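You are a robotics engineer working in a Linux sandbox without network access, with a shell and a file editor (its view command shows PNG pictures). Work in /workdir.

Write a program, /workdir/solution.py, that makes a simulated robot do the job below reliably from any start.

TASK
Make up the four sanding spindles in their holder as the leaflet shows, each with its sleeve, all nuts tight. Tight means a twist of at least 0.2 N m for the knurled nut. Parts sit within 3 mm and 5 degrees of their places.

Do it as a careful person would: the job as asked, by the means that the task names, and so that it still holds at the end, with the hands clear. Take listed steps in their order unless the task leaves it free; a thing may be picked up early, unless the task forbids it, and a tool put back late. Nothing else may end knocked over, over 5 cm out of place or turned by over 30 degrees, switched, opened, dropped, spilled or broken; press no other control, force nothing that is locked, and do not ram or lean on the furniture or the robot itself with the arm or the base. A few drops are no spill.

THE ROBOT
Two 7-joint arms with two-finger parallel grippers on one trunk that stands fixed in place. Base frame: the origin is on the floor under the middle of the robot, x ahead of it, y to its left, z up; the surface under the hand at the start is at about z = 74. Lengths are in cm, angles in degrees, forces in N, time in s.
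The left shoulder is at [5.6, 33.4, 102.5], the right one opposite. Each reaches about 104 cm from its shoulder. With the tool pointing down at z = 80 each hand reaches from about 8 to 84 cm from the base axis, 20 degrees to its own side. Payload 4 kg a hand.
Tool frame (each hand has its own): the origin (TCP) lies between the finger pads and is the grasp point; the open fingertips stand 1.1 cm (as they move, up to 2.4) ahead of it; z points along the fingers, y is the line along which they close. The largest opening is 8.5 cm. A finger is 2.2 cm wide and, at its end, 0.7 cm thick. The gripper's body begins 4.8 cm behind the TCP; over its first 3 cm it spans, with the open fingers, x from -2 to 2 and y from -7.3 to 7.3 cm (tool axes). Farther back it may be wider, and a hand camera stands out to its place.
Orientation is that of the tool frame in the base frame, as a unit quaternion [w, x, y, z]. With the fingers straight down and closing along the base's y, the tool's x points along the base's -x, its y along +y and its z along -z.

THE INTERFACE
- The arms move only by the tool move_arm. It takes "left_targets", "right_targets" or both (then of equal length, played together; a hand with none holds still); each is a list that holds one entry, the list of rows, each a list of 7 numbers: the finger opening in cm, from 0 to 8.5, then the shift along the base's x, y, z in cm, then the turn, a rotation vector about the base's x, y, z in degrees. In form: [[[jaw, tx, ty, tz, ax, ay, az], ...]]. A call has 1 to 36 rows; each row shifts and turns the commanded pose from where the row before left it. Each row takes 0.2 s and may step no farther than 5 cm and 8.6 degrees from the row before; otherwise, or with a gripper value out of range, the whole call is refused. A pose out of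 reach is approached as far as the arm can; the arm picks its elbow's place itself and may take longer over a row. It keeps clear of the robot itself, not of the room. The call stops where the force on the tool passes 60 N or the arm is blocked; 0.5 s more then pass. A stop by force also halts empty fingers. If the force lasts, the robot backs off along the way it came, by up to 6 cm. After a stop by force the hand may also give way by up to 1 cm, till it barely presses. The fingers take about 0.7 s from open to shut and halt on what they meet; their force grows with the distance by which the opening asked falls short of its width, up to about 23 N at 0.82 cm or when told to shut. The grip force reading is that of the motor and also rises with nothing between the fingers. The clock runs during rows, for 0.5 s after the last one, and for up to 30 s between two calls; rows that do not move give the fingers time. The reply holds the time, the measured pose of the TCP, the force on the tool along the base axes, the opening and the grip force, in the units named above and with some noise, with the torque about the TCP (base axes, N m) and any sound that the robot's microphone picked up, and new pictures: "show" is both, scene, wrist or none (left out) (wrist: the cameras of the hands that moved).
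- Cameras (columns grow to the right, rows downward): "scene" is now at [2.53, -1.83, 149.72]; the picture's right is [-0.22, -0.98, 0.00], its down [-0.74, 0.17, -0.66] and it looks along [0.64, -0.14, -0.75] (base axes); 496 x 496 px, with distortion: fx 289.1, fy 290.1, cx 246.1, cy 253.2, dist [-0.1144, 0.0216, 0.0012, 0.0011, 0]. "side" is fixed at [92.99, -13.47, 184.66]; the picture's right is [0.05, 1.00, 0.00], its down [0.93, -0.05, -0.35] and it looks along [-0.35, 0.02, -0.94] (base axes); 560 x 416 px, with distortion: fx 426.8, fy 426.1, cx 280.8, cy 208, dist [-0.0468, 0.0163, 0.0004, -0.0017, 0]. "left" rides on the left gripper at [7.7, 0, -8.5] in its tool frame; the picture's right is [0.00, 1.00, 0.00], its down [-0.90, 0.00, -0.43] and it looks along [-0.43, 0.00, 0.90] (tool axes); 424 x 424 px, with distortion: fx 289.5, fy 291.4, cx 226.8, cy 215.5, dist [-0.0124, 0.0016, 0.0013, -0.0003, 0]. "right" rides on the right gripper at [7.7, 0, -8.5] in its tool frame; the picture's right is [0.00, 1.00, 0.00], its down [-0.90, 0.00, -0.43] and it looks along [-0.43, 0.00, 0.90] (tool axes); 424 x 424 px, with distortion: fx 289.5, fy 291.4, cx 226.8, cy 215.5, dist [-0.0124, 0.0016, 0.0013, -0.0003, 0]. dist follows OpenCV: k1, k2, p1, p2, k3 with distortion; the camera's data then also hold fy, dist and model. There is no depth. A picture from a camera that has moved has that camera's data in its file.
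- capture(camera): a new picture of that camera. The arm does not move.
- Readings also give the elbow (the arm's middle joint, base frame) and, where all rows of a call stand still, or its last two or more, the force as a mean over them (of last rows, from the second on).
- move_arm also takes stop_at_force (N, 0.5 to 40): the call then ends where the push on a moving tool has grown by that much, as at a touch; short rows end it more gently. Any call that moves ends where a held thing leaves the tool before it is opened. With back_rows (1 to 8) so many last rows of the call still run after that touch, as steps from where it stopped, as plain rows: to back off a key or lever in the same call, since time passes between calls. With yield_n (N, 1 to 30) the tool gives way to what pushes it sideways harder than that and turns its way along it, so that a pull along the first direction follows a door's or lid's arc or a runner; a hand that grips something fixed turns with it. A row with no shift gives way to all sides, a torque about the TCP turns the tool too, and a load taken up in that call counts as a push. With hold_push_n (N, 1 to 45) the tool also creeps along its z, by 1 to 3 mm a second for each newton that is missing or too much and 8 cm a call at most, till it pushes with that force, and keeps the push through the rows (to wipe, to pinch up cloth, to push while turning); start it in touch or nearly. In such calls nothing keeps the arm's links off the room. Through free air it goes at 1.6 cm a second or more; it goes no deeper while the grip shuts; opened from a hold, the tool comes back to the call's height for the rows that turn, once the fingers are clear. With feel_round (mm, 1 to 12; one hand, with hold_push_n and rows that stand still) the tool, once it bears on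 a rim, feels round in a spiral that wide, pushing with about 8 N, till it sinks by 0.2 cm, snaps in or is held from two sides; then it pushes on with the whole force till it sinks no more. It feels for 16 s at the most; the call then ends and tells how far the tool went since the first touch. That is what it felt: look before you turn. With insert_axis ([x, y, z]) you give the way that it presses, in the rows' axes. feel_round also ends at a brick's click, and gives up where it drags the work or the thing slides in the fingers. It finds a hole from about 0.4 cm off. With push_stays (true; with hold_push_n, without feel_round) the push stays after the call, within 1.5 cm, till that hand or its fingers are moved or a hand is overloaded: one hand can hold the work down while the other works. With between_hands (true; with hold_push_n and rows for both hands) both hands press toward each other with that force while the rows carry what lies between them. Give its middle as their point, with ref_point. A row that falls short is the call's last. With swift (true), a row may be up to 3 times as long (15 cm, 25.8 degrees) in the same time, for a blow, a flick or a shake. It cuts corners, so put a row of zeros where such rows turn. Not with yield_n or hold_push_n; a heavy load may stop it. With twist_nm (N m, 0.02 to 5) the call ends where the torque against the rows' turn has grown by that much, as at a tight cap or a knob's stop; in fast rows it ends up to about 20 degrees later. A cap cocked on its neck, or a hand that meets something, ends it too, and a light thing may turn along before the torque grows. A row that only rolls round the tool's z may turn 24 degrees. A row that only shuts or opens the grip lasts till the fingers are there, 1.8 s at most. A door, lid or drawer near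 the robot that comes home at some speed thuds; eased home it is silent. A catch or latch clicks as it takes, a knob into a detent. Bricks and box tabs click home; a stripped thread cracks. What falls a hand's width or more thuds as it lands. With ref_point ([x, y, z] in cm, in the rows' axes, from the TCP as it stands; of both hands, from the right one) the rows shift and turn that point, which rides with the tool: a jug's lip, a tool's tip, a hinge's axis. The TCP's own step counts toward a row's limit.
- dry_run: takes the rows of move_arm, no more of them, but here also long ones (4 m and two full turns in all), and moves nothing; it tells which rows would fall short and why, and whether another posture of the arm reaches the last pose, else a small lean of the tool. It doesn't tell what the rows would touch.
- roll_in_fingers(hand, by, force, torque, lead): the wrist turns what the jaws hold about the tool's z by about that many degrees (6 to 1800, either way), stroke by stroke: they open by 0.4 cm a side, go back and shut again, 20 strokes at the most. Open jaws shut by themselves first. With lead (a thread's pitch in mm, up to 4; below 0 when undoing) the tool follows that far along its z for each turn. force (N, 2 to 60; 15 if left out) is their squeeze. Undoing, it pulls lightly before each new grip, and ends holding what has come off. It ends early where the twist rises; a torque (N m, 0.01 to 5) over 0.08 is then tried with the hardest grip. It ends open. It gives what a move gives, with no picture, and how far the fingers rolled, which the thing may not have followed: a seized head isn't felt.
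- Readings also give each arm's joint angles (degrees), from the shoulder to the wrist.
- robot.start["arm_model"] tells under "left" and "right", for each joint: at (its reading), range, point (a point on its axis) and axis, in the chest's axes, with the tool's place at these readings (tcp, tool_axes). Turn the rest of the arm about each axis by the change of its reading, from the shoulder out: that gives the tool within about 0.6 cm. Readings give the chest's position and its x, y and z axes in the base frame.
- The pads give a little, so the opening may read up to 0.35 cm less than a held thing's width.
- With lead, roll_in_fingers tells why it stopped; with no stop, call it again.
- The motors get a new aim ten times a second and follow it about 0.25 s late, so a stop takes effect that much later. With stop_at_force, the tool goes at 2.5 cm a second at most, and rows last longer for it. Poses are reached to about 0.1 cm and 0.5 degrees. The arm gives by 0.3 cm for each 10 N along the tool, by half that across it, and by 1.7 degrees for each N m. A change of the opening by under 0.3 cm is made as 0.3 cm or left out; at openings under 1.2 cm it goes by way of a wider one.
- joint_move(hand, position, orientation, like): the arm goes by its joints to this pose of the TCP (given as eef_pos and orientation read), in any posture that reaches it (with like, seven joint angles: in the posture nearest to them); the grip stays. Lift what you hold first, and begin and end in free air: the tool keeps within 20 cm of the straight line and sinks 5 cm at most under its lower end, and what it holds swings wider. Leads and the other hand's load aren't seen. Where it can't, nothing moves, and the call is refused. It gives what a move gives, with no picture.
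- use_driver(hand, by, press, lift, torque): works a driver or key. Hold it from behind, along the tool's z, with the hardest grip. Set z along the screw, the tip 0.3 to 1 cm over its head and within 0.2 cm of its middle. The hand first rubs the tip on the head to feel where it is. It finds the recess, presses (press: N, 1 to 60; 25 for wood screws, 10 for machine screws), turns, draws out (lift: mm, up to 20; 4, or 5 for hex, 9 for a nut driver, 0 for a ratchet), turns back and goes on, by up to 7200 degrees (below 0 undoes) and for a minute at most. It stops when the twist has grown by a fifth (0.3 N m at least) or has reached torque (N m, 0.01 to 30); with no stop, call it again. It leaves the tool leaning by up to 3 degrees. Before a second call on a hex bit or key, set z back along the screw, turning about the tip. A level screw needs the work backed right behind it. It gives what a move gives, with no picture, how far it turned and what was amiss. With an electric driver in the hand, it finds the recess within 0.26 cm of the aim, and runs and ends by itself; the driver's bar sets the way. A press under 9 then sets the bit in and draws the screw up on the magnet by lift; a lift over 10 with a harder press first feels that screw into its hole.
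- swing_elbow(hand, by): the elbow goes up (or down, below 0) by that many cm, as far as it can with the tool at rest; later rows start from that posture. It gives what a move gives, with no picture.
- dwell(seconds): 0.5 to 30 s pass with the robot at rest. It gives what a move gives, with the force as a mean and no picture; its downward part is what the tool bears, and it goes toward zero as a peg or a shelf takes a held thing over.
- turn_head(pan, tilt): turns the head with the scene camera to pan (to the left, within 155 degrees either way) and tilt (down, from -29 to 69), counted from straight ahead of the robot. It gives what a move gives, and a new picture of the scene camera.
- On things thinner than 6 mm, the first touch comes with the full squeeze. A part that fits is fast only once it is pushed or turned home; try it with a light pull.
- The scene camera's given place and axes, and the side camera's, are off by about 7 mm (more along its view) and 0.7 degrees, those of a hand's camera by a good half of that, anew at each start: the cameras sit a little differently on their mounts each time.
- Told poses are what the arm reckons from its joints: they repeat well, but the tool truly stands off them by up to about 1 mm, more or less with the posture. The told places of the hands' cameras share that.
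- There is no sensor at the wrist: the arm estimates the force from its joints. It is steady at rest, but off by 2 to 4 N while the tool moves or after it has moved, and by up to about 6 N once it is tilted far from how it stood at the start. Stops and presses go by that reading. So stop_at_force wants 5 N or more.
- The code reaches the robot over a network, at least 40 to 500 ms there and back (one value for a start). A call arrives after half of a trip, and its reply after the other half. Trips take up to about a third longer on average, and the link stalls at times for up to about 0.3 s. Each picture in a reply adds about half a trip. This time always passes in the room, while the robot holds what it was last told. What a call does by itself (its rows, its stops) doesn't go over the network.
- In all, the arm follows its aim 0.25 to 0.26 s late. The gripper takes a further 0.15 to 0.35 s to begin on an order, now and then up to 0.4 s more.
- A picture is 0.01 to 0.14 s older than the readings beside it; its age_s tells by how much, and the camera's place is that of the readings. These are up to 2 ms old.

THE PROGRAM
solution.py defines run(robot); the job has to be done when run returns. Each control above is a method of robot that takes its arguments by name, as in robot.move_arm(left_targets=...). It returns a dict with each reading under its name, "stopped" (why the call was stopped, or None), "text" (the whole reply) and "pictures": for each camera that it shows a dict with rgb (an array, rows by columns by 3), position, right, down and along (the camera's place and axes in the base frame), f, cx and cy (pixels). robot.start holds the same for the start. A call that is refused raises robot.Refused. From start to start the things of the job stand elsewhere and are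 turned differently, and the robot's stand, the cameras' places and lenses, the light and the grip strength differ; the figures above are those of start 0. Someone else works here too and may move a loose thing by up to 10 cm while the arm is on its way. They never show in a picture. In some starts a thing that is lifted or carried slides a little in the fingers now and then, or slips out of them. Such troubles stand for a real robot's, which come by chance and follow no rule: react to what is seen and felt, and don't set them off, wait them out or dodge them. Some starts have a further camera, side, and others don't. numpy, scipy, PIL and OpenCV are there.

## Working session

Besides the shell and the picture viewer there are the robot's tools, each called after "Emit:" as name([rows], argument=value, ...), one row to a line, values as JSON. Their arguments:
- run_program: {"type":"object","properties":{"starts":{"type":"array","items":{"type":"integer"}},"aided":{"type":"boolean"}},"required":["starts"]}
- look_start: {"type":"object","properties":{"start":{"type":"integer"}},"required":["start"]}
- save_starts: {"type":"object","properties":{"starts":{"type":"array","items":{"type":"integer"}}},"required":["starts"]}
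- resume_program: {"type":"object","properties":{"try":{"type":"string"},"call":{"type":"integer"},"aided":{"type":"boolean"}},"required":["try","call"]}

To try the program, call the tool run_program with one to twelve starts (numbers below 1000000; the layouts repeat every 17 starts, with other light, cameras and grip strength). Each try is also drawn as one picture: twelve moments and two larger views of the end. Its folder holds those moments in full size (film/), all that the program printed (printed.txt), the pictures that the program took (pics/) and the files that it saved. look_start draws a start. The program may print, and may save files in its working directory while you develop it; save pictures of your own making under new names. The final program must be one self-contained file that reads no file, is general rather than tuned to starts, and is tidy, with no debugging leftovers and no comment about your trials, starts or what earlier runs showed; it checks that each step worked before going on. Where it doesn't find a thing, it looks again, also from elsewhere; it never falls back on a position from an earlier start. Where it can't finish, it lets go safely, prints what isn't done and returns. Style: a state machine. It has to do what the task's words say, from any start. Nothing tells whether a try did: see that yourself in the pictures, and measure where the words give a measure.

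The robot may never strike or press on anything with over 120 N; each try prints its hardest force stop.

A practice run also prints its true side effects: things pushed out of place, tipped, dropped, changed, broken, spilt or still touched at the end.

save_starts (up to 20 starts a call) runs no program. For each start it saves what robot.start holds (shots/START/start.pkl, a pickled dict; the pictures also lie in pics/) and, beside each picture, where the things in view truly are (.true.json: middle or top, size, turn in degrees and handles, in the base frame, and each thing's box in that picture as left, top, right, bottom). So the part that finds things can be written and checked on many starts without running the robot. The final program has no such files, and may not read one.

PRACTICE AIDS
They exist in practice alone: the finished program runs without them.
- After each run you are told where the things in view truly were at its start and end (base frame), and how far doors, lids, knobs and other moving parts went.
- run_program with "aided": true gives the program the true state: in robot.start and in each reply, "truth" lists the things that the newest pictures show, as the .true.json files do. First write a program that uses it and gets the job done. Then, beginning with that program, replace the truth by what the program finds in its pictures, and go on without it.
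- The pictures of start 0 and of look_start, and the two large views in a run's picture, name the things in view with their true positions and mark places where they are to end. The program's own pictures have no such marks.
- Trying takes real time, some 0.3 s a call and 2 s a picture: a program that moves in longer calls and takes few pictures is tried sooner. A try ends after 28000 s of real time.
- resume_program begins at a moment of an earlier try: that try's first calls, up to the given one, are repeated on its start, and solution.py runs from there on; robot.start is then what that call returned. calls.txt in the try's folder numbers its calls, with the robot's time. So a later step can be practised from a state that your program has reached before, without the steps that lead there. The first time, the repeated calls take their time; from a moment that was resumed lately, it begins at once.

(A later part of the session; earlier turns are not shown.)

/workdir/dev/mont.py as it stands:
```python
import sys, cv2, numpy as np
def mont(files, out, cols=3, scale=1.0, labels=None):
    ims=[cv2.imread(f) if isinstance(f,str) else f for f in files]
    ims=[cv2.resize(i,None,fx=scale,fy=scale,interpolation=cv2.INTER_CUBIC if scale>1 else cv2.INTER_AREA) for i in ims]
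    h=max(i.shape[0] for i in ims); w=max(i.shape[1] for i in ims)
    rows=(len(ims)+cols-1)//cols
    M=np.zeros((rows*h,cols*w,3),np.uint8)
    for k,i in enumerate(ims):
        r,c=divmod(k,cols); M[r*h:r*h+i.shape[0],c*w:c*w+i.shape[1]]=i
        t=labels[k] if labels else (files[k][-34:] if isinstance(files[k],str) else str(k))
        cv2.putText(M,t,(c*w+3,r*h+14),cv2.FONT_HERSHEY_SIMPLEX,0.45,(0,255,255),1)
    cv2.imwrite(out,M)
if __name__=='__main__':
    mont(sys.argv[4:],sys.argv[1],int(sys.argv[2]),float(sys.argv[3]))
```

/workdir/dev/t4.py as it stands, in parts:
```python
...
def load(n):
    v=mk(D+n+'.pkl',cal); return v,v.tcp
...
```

View /workdir/dev/m.png

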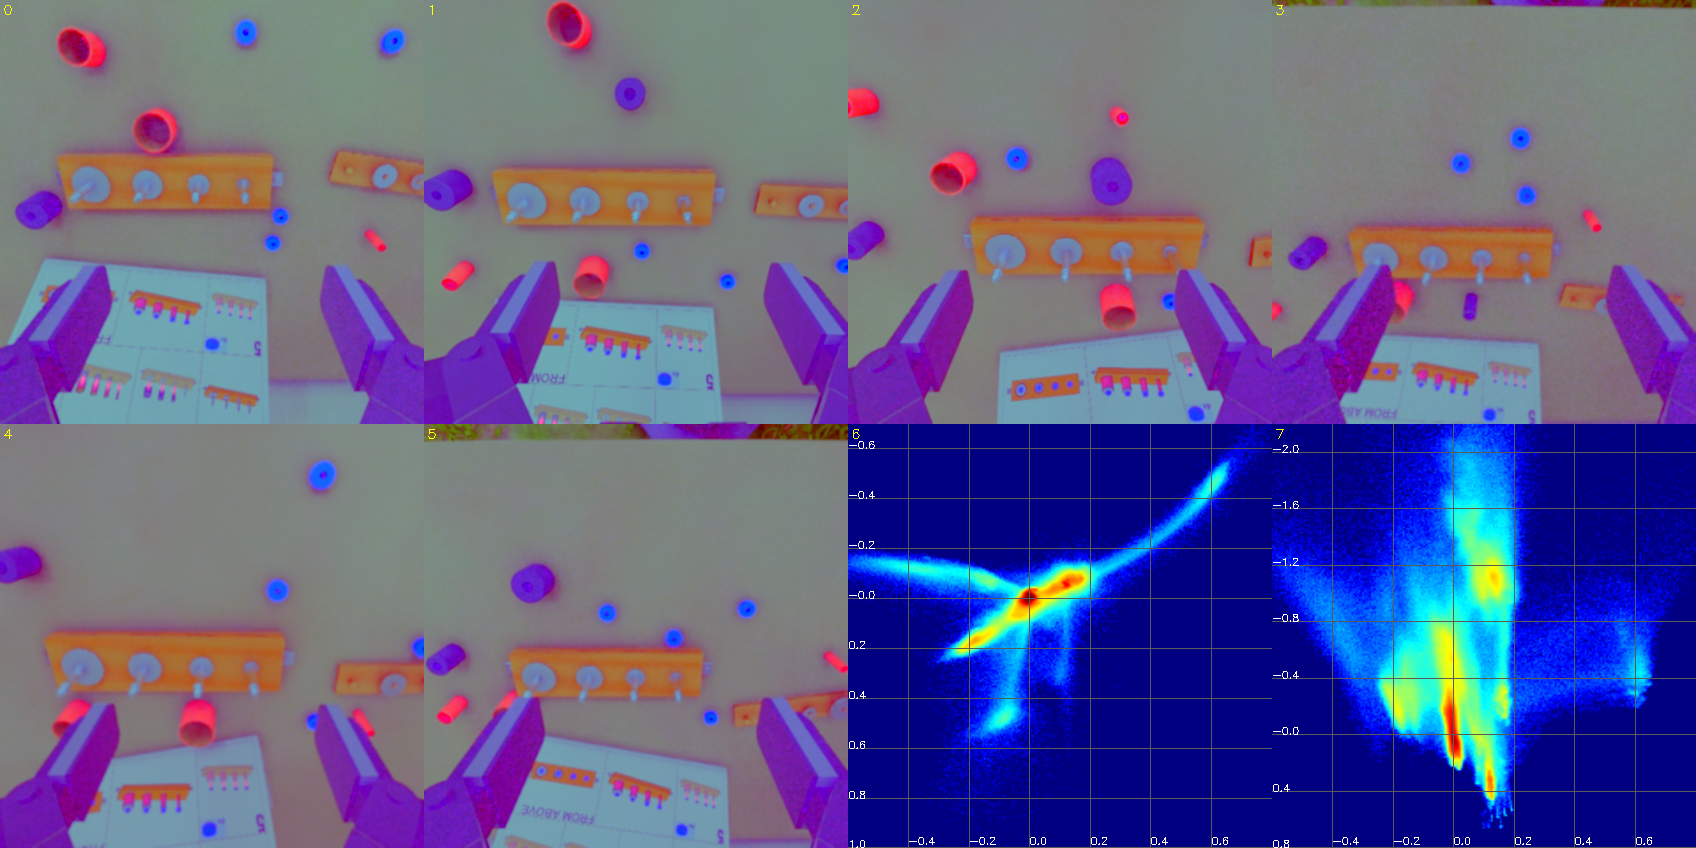

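```bash
cd /workdir; ls; ls dev runs shots; cat dev/base.py; cat dev/vis.py
```

```text
dev
pics
runs
shots
solution.py
start0
dev:
base.py
cal9.pkl
cal9b.pkl
e1.py
e2.py
e3.py
e4.py
e5.py
m.png
m2.png
mont.py
t1.py
t2.py
t3.py
t4.py
t5.py
t6.py
t7.py
t8.py
vis.py

runs:
002_start9
003_start9
004_start9
005_start9
006_start9

shots:
0
1
10
11
12
13
14
15
16
2
3
4
5
6
7
8
9
import math, pickle
import numpy as np, cv2
from scipy.spatial.transform import Rotation as Rot
DOWN = np.array([[-1.,0,0],[0,1,0],[0,0,-1]])
def Rz(a): return Rot.from_euler('z',a,degrees=True).as_matrix()
def Ry(a): return Rot.from_euler('y',a,degrees=True).as_matrix()
def Rx(a): return Rot.from_euler('x',a,degrees=True).as_matrix()
def quat2R(q): return Rot.from_quat([q[1],q[2],q[3],q[0]]).as_matrix()
def ahead(w): return 1.1+math.sqrt(5.72**2-(w/2-0.57)**2)-4.38
LOG=open('log.txt','w')
def log(*a): print(*a,file=LOG,flush=True)
class Arm:
    def __init__(s,robot,h):
        s.r=robot; s.h=h; s.last=robot.start; s.jaw=min(8.5,s.get('opening')); s.sync()
    def get(s,k): return s.last[s.h+'_'+k]
    @property
    def p(s): return np.array(s.get('eef_pos'),float)
    @property
    def R(s): return quat2R(s.get('orientation'))
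    @property
    def F(s): return np.array(s.get('ft_force'),float)
    def sync(s): s.ap,s.aR=s.p,s.R
    def rows(s,rows,**kw):
        s.last=s.r.move_arm(**{s.h+'_targets':[[list(map(float,r)) for r in rows]]},**kw)
        s.jaw=rows[-1][0]
        for r in rows: s.ap=s.ap+r[1:4]; s.aR=Rot.from_rotvec(r[4:7],degrees=True).as_matrix()@s.aR
        if s.last['stopped'] or 'hold_push_n' in kw or 'yield_n' in kw: s.sync()
        return s.last
    def go(s,p=None,R=None,jaw=None,step=3.0,ang=8.0,still=0,**kw):
        p=s.ap if p is None else np.array(p,float); R=s.aR if R is None else R
        jaw=s.jaw if jaw is None else jaw
        rv=Rot.from_matrix(R@s.aR.T).as_rotvec(degrees=True); d=p-s.ap
        n=max(1,math.ceil(np.linalg.norm(d)/step),math.ceil(np.linalg.norm(rv)/ang))
        rows=[[jaw,*(d/n),*(rv/n)]]*n+[[jaw,0,0,0,0,0,0]]*still
        while rows:
            r=s.rows(rows[:36],**kw); rows=rows[36:]
            if r['stopped']: break
        return r
    def fine(s,p,tol=0.04,n=4):
        for k in range(n):
            e=np.array(p)-s.p
            if np.linalg.norm(e)<tol: break
            s.rows([[s.jaw,*(0.7*e),0,0,0]])
    def grip(s,j): return s.rows([[j,0,0,0,0,0,0]])
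    def rep(s,tag=''):
        tilt=s.R[:2,2]*57.3
        ex=[l[:150] for l in s.last['text'].split('\n') if not l.startswith(('left','right','chest','head','t:')) and 'as was asked' not in l]
        log(tag,s.get('eef_pos'),'tilt',tilt.round(1),'F',s.get('ft_force'),'o',s.get('opening'),'g',s.get('grip_force'),'STOP' if s.last['stopped'] else '',*ex)
    def snap(s,name=None,what=None):
        r=s.r.capture(camera=s.h); p=r['pictures'][s.h]
        if name: pickle.dump(dict(pic=p,pos=s.p,R=s.R,opening=s.get('opening'),truth=r.get('truth')),open(name+'.pkl','wb'))
        if what: log('    truth',[(t['centre'],t['tilt'],t['yaw']) for t in r.get('truth',[]) if what in t['name'] and np.linalg.norm(np.array(t['centre'][:2])-s.p[:2])<8])
        return p
F=np.array([[57.773,-16.879],[57.786,-23.873],[57.814,-31.865],[57.822,-40.643]])
import numpy as np, cv2, pickle
from scipy.spatial.transform import Rotation as Rot
from scipy.optimize import least_squares
from scipy.ndimage import map_coordinates, gaussian_filter1d
class View:
    def __init__(s,pic,cal=None):
        s.rgb=pic['rgb'].astype(np.float32)
        s.told_p=np.array(pic['position'],float)
        A=np.column_stack([pic['right'],pic['down'],pic['along']]); u,_,vt=np.linalg.svd(A); s.told_R=u@vt
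        s.K=np.array([[pic['f'],0,pic['cx']],[0,pic.get('fy',pic['f']),pic['cy']],[0,0,1]]); s.dist=np.array(pic['dist'],float)
        s.set(np.zeros(6) if cal is None else cal)
    def set(s,cal):
        s.p=s.told_p+s.told_R@cal[:3]; s.R=s.told_R@Rot.from_rotvec(np.radians(cal[3:])).as_matrix()
    def project(s,P):
        c=(np.asarray(P,float)-s.p)@s.R
        x,y=c[...,0]/c[...,2],c[...,1]/c[...,2]; r2=x*x+y*y; k1,k2,p1,p2,k3=s.dist
        g=1+r2*(k1+r2*(k2+r2*k3))
        xd=x*g+2*p1*x*y+p2*(r2+2*x*x); yd=y*g+p1*(r2+2*y*y)+2*p2*x*y
        return np.stack([s.K[0,0]*xd+s.K[0,2],s.K[1,1]*yd+s.K[1,2]],-1)
    def rays(s,uv):
        n=cv2.undistortPoints(np.asarray(uv,float).reshape(-1,1,2),s.K,s.dist).reshape(-1,2)
        return np.c_[n,np.ones(len(n))]@s.R.T
    def plane(s,uv,z):
        d=s.rays(uv); return s.p+d*((z-s.p[2])/d[:,2])[:,None]
def ring(c,r,n=72):
    a=np.arange(n)*2*np.pi/n
    return np.array(c)+r*np.c_[np.cos(a),np.sin(a),0*a]
def edges(img,uv,nrm,w,minstep):
    t=np.arange(-w-2,w+2.01,0.25)
    pts=uv[:,None]+t[None,:,None]*nrm[:,None]
    ok=(pts.min((1,2))>0)&(pts.max((1,2))<img.shape[0]-1)
    prof=map_coordinates(img,[pts[...,1],pts[...,0]],order=1,mode='nearest')
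    g=gaussian_filter1d(prof,3,axis=1,order=1,mode='nearest')*4
    k=g[:,8:-8].argmax(1)+8; i=np.arange(len(k))
    a,b,c=g[i,k-2],g[i,k],g[i,k+2]
    off=t[k]+0.5*np.clip(0.5*(a-c)/np.minimum(a-2*b+c,-1e-6),-1,1)
    ok&=(b>minstep)&(k>8)&(k<len(t)-9)
    return uv+off[:,None]*nrm,ok,b
def ring_edges(v,img,c,r,w,minstep,n=72):
    uv=v.project(ring(c,r,n)); tg=np.roll(uv,-1,0)-np.roll(uv,1,0)
    nrm=np.c_[tg[:,1],-tg[:,0]]; nrm/=np.linalg.norm(nrm,axis=1)[:,None]
    if ((uv-uv.mean(0))*nrm).sum()<0: nrm=-nrm
    e,ok,b=edges(img,uv,nrm,w,minstep)
    return e[ok],b[ok]
import math
M=Rot.from_euler('xyz',[-25.5,0,90],degrees=True).as_matrix()
def ahead(w): return 1.1+math.sqrt(5.72**2-(w/2-0.57)**2)-4.38
def mk(f,cal=None):
    d=pickle.load(open(f,'rb')); v=View(d['pic']); v.tcp=d['pos']; v.tR=v.told_R@M.T; v.told_p=d['pos']+v.tR@[7.7,0,-8.5]; v.set(np.zeros(6) if cal is None else cal); v.name=f.split('/')[-1][:-4]; v.d=d; return v
def zoom(v,pts,box,S=5,gain=.6):
    im=cv2.resize(np.clip(255*(v.rgb[...,::-1]/255)**gain,0,255).astype(np.uint8),None,fx=S,fy=S,interpolation=cv2.INTER_CUBIC)
    for p in pts: cv2.circle(im,tuple(np.int32((p+.5)*S-.5)),1,(0,255,0),-1)
    return im[box[1]*S:box[3]*S,box[0]*S:box[2]*S]
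```

```bash
cd /workdir; cat dev/e5.py; cat dev/t4.py; ls shots/0 shots/0/pics; python3 -c "
import json;d=json.load(open('shots/0/pics/000_scene.true.json'));print(json.dumps(d)[:3500])"
```

```text
def run(robot):
    L=Arm(robot,'left'); L.go([35,30,105])
    a=Arm(robot,'right')
    def pick(p,w,ztip,R,name,g,extra=2):
        a.go([*p,94],R,jaw=min(8.5,w+extra))
        z=ztip+ahead(w)
        a.go([*p,z],R,step=1.5); a.fine([*p,z])
        a.grip(g); a.rep(f'grip {g}'); a.snap(f'{name}_grip')
        a.go([*p,88],R); a.rep('up'); a.snap(name+'_up',name)
        return z
    R=Rz(-90)@DOWN
    T=np.array([57.8,-40.75])
    def put(name,z,z0,zs,zh,w):
        a.go([*T,94],R); a.go([*T,z+zs-z0+1.7]); a.fine([*T,z+zs-z0+1.7]); a.snap(name+'_over',name)
        a.go([*T,z+zs-z0+.3],step=.3)
        for k in range(5):
            a.go(a.ap-[0,0,.2]); a.rep(f'bottom {a.p[2]-z+z0:.2f}')
            if a.F[2]>8: break
        a.go([*a.ap[:2],z+zh-z0-.4],step=.3,stop_at_force=6); a.rep(f'home {a.p[2]-z+z0:.2f}')
        a.grip(w+1.2); a.go([*T,90]); a.snap(name+'_done','large')
    z=pick([42.3,-23.6],5.0,76.3,DOWN,'large rubber drum',4.65); put('large rubber drum',z,74,82,77.2,5)
    z=pick([50.8,-41.6],5.4,76.3,DOWN,'large sanding sleeve',5.1); put('large sanding sleeve',z,74,82.2,77.2,5.4)
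    # washer by way of the table
    z=pick([59.8,13.7],4.9,76.05,Rz(10)@DOWN,'large washer',0)
    a.go([45,-12,88]); a.go([45,-12,z-1.6]); a.go([45,-12,z-2.6],step=.1,stop_at_force=5); a.rep(f'set down tip {a.p[2]-ahead(4.9):.2f}')
    zt=a.p[2]
    a.grip(5.9); a.go([45,-12,84]); a.snap('wtable','large washer')
    a.go([45,-12,zt+.4],step=1.5); a.go([45,-12,zt+.05],step=.2); a.fine([45,-12,zt+.05]); a.rep('down'); a.grip(0); a.rep('grip'); z=a.p[2]
    a.go([45,-12,88]); a.rep('up'); a.snap('wtable_up','large washer')
    put('large washer',z,74,83.6,82.2,4.9)
    z=pick([43.5,-2.6],2.7,74.4,DOWN,'knurled nut',0)
    R=Rz(-20)@DOWN
    a.go([*T,94],R); a.go([*T,z+10.3]); a.fine([*T,z+10.3]); a.snap('nut_over','nut')
    for k in range(12):
        a.go(a.ap-[0,0,.12]); a.rep(f'bottom {a.p[2]-z+74:.2f}')
        if a.F[2]>4: break
    a.snap('nut_on','nut')
    for k in range(7):
        a.last=robot.roll_in_fingers(hand='right',by=360 if k<2 else 720,torque=0.3,lead=1.25); a.rep(f'roll t {a.last["t"]}'); a.snap(f'nut{k}','nut'); log(a.get('joint angles'),a.get('moment'))
        if a.last['stopped']: break
    a.sync(); a.jaw=a.get('opening'); a.grip(5); a.go([*T,94]); a.snap('nut_done','nut')
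    # the hand's shape
    a.go([45,-14,100],Rz(-100)@DOWN); a.go([45,-14,100],DOWN,jaw=8.5)
    RL=Rx(-65)@Rz(90)@DOWN
    L.go([42,18,104],Rz(90)@DOWN); L.go([45,14,104],RL); L.rep('L')
    for i,(yaw,j) in enumerate([(0,8.5),(-90,8.5),(-90,4.0),(-180,4.0)]):
        a.go([45,-14,100],Rz(yaw)@DOWN,jaw=j,still=3); L.last=a.last; L.snap(f'hand{i}'); log(i,a.p,a.get('orientation'))
from vis import *
import glob,json
np.set_printoptions(suppress=True,precision=3,linewidth=150)
cal,F,rad=pickle.load(open('cal9.pkl','rb'))
M=Rot.from_euler('xyz',[-25.5,0,90],degrees=True).as_matrix()
def mk(f,cal):
    d=pickle.load(open(f,'rb')); v=View(d['pic']); v.tcp=d['pos']; v.told_p=d['pos']+v.told_R@M.T@[7.7,0,-8.5]; v.set(cal); v.name=f.split('/')[-1][:-4]; return v
E=[];V=[]
for run in ['002','003','004']:
  for f in sorted(glob.glob(f'/workdir/runs/{run}_start9/*.pkl')):
    if 'wash0' in f or 'wash1' in f or 'nut0' in f: continue
    v=mk(f,cal); img=v.rgb[...,0]-v.rgb[...,2]; n=0
    if any(np.linalg.norm(v.p-u.p)<1 and abs(v.R-u.R).max()<.05 for u in V): continue
    for k in range(4 if run!='004' else 3):
        c=F[k].copy()
        if (c-v.p)@v.R[:,2]<5: continue
        e,b=ring_edges(v,img,c,rad[k],3,6)
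        if len(e)>=45: E.append((v,k,e)); n+=1
    if n: V.append(v)
def res(x):
    out=[]
    for v in V: v.set(x[:6])
    for v,k,e in E:
        P=v.plane(e,x[18]); d=np.linalg.norm(P-v.p,axis=1).mean()
        out.append(np.linalg.norm(P[:,:2]-x[6+2*k:8+2*k],axis=1)-x[14+k]-x[19]*d/290)
    return np.concatenate(out)
x0=np.r_[cal,F[:,:2].ravel(),rad,F[0,2],0]
s=least_squares(res,x0,loss='soft_l1',f_scale=0.02,x_scale='jac',xtol=1e-12,ftol=1e-12); x=s.x
print(len(V),x.round(3),np.median(abs(res(x))),np.median(abs(res(x0))))
cal=x[:6]; res(x); pickle.dump((cal,np.c_[x[6:14].reshape(4,2),[x[18]]*4],x[14:18]),open('cal9b.pkl','wb'))
for v in V:
    ee=[(k,v.plane(e,x[18])) for u,k,e in E if u is v]
    c=least_squares(lambda c:np.concatenate([np.linalg.norm(P[:,:2]-c-x[6+2*k:8+2*k],axis=1)-x[14+k] for k,P in ee]),[0,0],loss='cauchy',f_scale=0.03).x
    print(int(np.degrees(np.arctan2(-v.R[0,0],v.R[1,0]))),int(v.p[2]),(c*10).round(1),end=' | ')
D='/workdir/runs/004_start9/'
def fit(v,img,c,r,z):
    c=np.array([*c,z])
    for w in (5,3,2):
        e,b=ring_edges(v,img,c,r,w,1.0); P=v.plane(e,z)
        x=least_squares(lambda x:np.linalg.norm(P[:,:2]-x[:2],axis=1)-x[2],[*c[:2],r],loss='cauchy',f_scale=0.02).x; c[:2]=x[:2]; r=x[2]
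    return x.round(3)
def load(n):
    v=mk(D+n+'.pkl',cal); return v,v.tcp
v,p=load('large sanding sleeve_above'); print('\n',fit(v,v.rgb[...,1]-v.rgb[...,0],p[:2],2.75,79),'true 50.8 -41.6')
v,p=load('large washer_above'); print(fit(v,v.rgb[...,0]-v.rgb[...,2],p[:2],2.45,76.5),'59.8 13.7')
v,p=load('knurled nut_grip'); print(fit(v,v.rgb[...,0]-v.rgb[...,2],p[:2],1.35,75.5),p)
shots/0:
pics
start.pkl

shots/0/pics:
000_left.json
000_left.png
000_left.true.json
000_right.json
000_right.png
000_right.true.json
000_scene.json
000_scene.png
000_scene.true.json
000_side.json
000_side.png
000_side.true.json
{"time_s": 0.0, "things": [{"name": "thin sanding sleeve", "centre": [52.8, -11.8, 76.5], "size": [1.7, 1.6, 5.0], "yaw": 155.0, "tilt": 0, "foot_top_z": [74.0, 79.0], "box": [239, 274, 245, 289]}, {"name": "small sanding sleeve", "centre": [63.2, -38.7, 76.5], "size": [3.0, 3.0, 5.0], "yaw": -38.0, "tilt": 0, "foot_top_z": [74.0, 79.0], "box": [307, 235, 318, 251]}, {"name": "small rubber drum", "centre": [55.6, -63.7, 76.5], "size": [2.5, 2.5, 5.0], "yaw": -25.0, "tilt": 0, "foot_top_z": [74.0, 79.0], "box": [381, 241, 393, 255]}, {"name": "small washer", "centre": [64.1, 24.6, 76.3], "size": [2.4, 2.4, 0.3], "yaw": -92.0, "tilt": 0, "foot_top_z": [76.2, 76.5], "box": [121, 270, 129, 276]}, {"name": "medium sanding sleeve", "centre": [73.1, -28.2, 76.5], "size": [4.3, 4.3, 5.0], "yaw": 171.0, "tilt": 0, "foot_top_z": [74.0, 79.0], "box": [269, 219, 282, 237]}, {"name": "medium rubber drum", "centre": [68.9, -62.1, 76.5], "size": [3.8, 3.8, 5.0], "yaw": -45.0, "tilt": 0, "foot_top_z": [74.0, 79.0], "box": [358, 215, 372, 231]}, {"name": "medium washer", "centre": [63.9, 18.8, 76.3], "size": [3.7, 3.7, 0.3], "yaw": -92.0, "tilt": 0, "foot_top_z": [76.2, 76.5], "box": [137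, 265, 149, 275]}, {"name": "large sanding sleeve", "centre": [48.2, -26.0, 76.5], "size": [5.5, 5.5, 5.0], "yaw": -55.0, "tilt": 0, "foot_top_z": [74.0, 79.0], "box": [281, 273, 301, 298]}, {"name": "large rubber drum", "centre": [73.1, -36.5, 76.5], "size": [5.0, 5.0, 5.0], "yaw": -57.0, "tilt": 0, "foot_top_z": [74.0, 79.0], "box": [290, 215, 305, 234]}, {"name": "large washer", "centre": [64.3, 30.9, 76.3], "size": [4.9, 4.9, 0.3], "yaw": -92.0, "tilt": 0, "foot_top_z": [76.2, 76.5], "box": [97, 269, 113, 282]}, {"name": "knurled nut", "centre": [72.0, -20.8, 74.7], "size": [2.7, 2.7, 1.5], "yaw": -12.0, "tilt": 0, "foot_top_z": [74.0, 75.5], "box": [252, 233, 259, 240]}, {"name": "knurled nut", "centre": [78.3, 15.3, 74.7], "size": [2.7, 2.7, 1.5], "yaw": 112.0, "tilt": 0, "foot_top_z": [74.0, 75.5], "box": [149, 236, 158, 243]}, {"name": "knurled nut", "centre": [52.6, 29.6, 74.7], "size": [2.7, 2.7, 1.5], "yaw": 155.0, "tilt": 0, "foot_top_z": [74.0, 75.5], "box": [103, 304, 112, 314]}, {"name": "knurled nut", "centre": [44.9, 3.3, 74.7], "size": [2.7, 2.7, 1.5], "yaw": 26.0, "tilt": 0, "foot_top_z": [74.0, 75.5], "box": [192, 311, 202, 321]}, {"name": "washer stand", "centre": [64.0, 22.4, 75.4], "size": [23.0, 5.0, 2.8], "yaw": -92.0, "tilt": 0, "foot_top_z": [74.0, 76.8], "box": [96, 263, 168, 288]}]}
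```

View /workdir/start0/pics/000_scene.png

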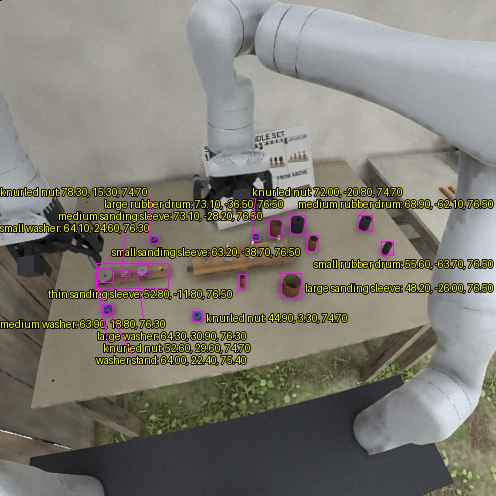

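```bash
cd /workdir; python3 dev/mont.py dev/m.png 6 0.62 $(for i in $(seq 0 16); do echo shots/$i/pics/000_scene.png; done); ls runs/006_start9 runs/006_start9/film; cat runs/006_start9/calls.txt | head -20; cat start0/pics/000_right.json
```

```text
runs/006_start9:
calls.txt
film
film.png
hand0.pkl
hand1.pkl
hand2.pkl
hand3.pkl
knurled nut_grip.pkl
knurled nut_up.pkl
large rubber drum_done.pkl
large rubber drum_grip.pkl
large rubber drum_over.pkl
large rubber drum_up.pkl
large sanding sleeve_done.pkl
large sanding sleeve_grip.pkl
large sanding sleeve_over.pkl
large sanding sleeve_up.pkl
large washer_done.pkl
large washer_grip.pkl
large washer_over.pkl
large washer_up.pkl
log.txt
nut0.pkl
nut1.pkl
nut2.pkl
nut3.pkl
nut_done.pkl
nut_on.pkl
nut_over.pkl
pics
printed.txt
solution.py
wtable.pkl
wtable_up.pkl

runs/006_start9/film:
00_0s.png
01_13s.png
02_32s.png
03_44s.png
04_62s.png
05_74s.png
06_92s.png
07_105s.png
08_124s.png
09_157s.png
10_306s.png
11_330s.png
1 2.2 s move_arm
2 3.7 s move_arm
3 6.5 s move_arm
4 7.3 s move_arm
5 8.6 s move_arm
6 8.7 s capture
7 10.1 s move_arm
8 10.2 s capture
9 13.2 s move_arm
10 14.2 s move_arm
11 14.9 s move_arm
12 15.7 s move_arm
13 16.4 s move_arm
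14 17.2 s move_arm
15 17.3 s capture
16 18.9 s move_arm
17 19.6 s move_arm
18 20.4 s move_arm
19 21.2 s move_arm
20 22.0 s move_arm
{"position": [37.42, -8.56, 119.93], "right": [0.0008, 1.0, -0.0002], "down": [0.9035, -0.0006, 0.4287], "along": [0.4287, -0.0005, -0.9035], "f": 289.5, "cx": 226.8, "cy": 215.5, "fy": 291.4, "dist": [-0.0124, 0.0016, 0.0013, -0.0003, 0], "model": "radial", "age_s": 0.031}
```

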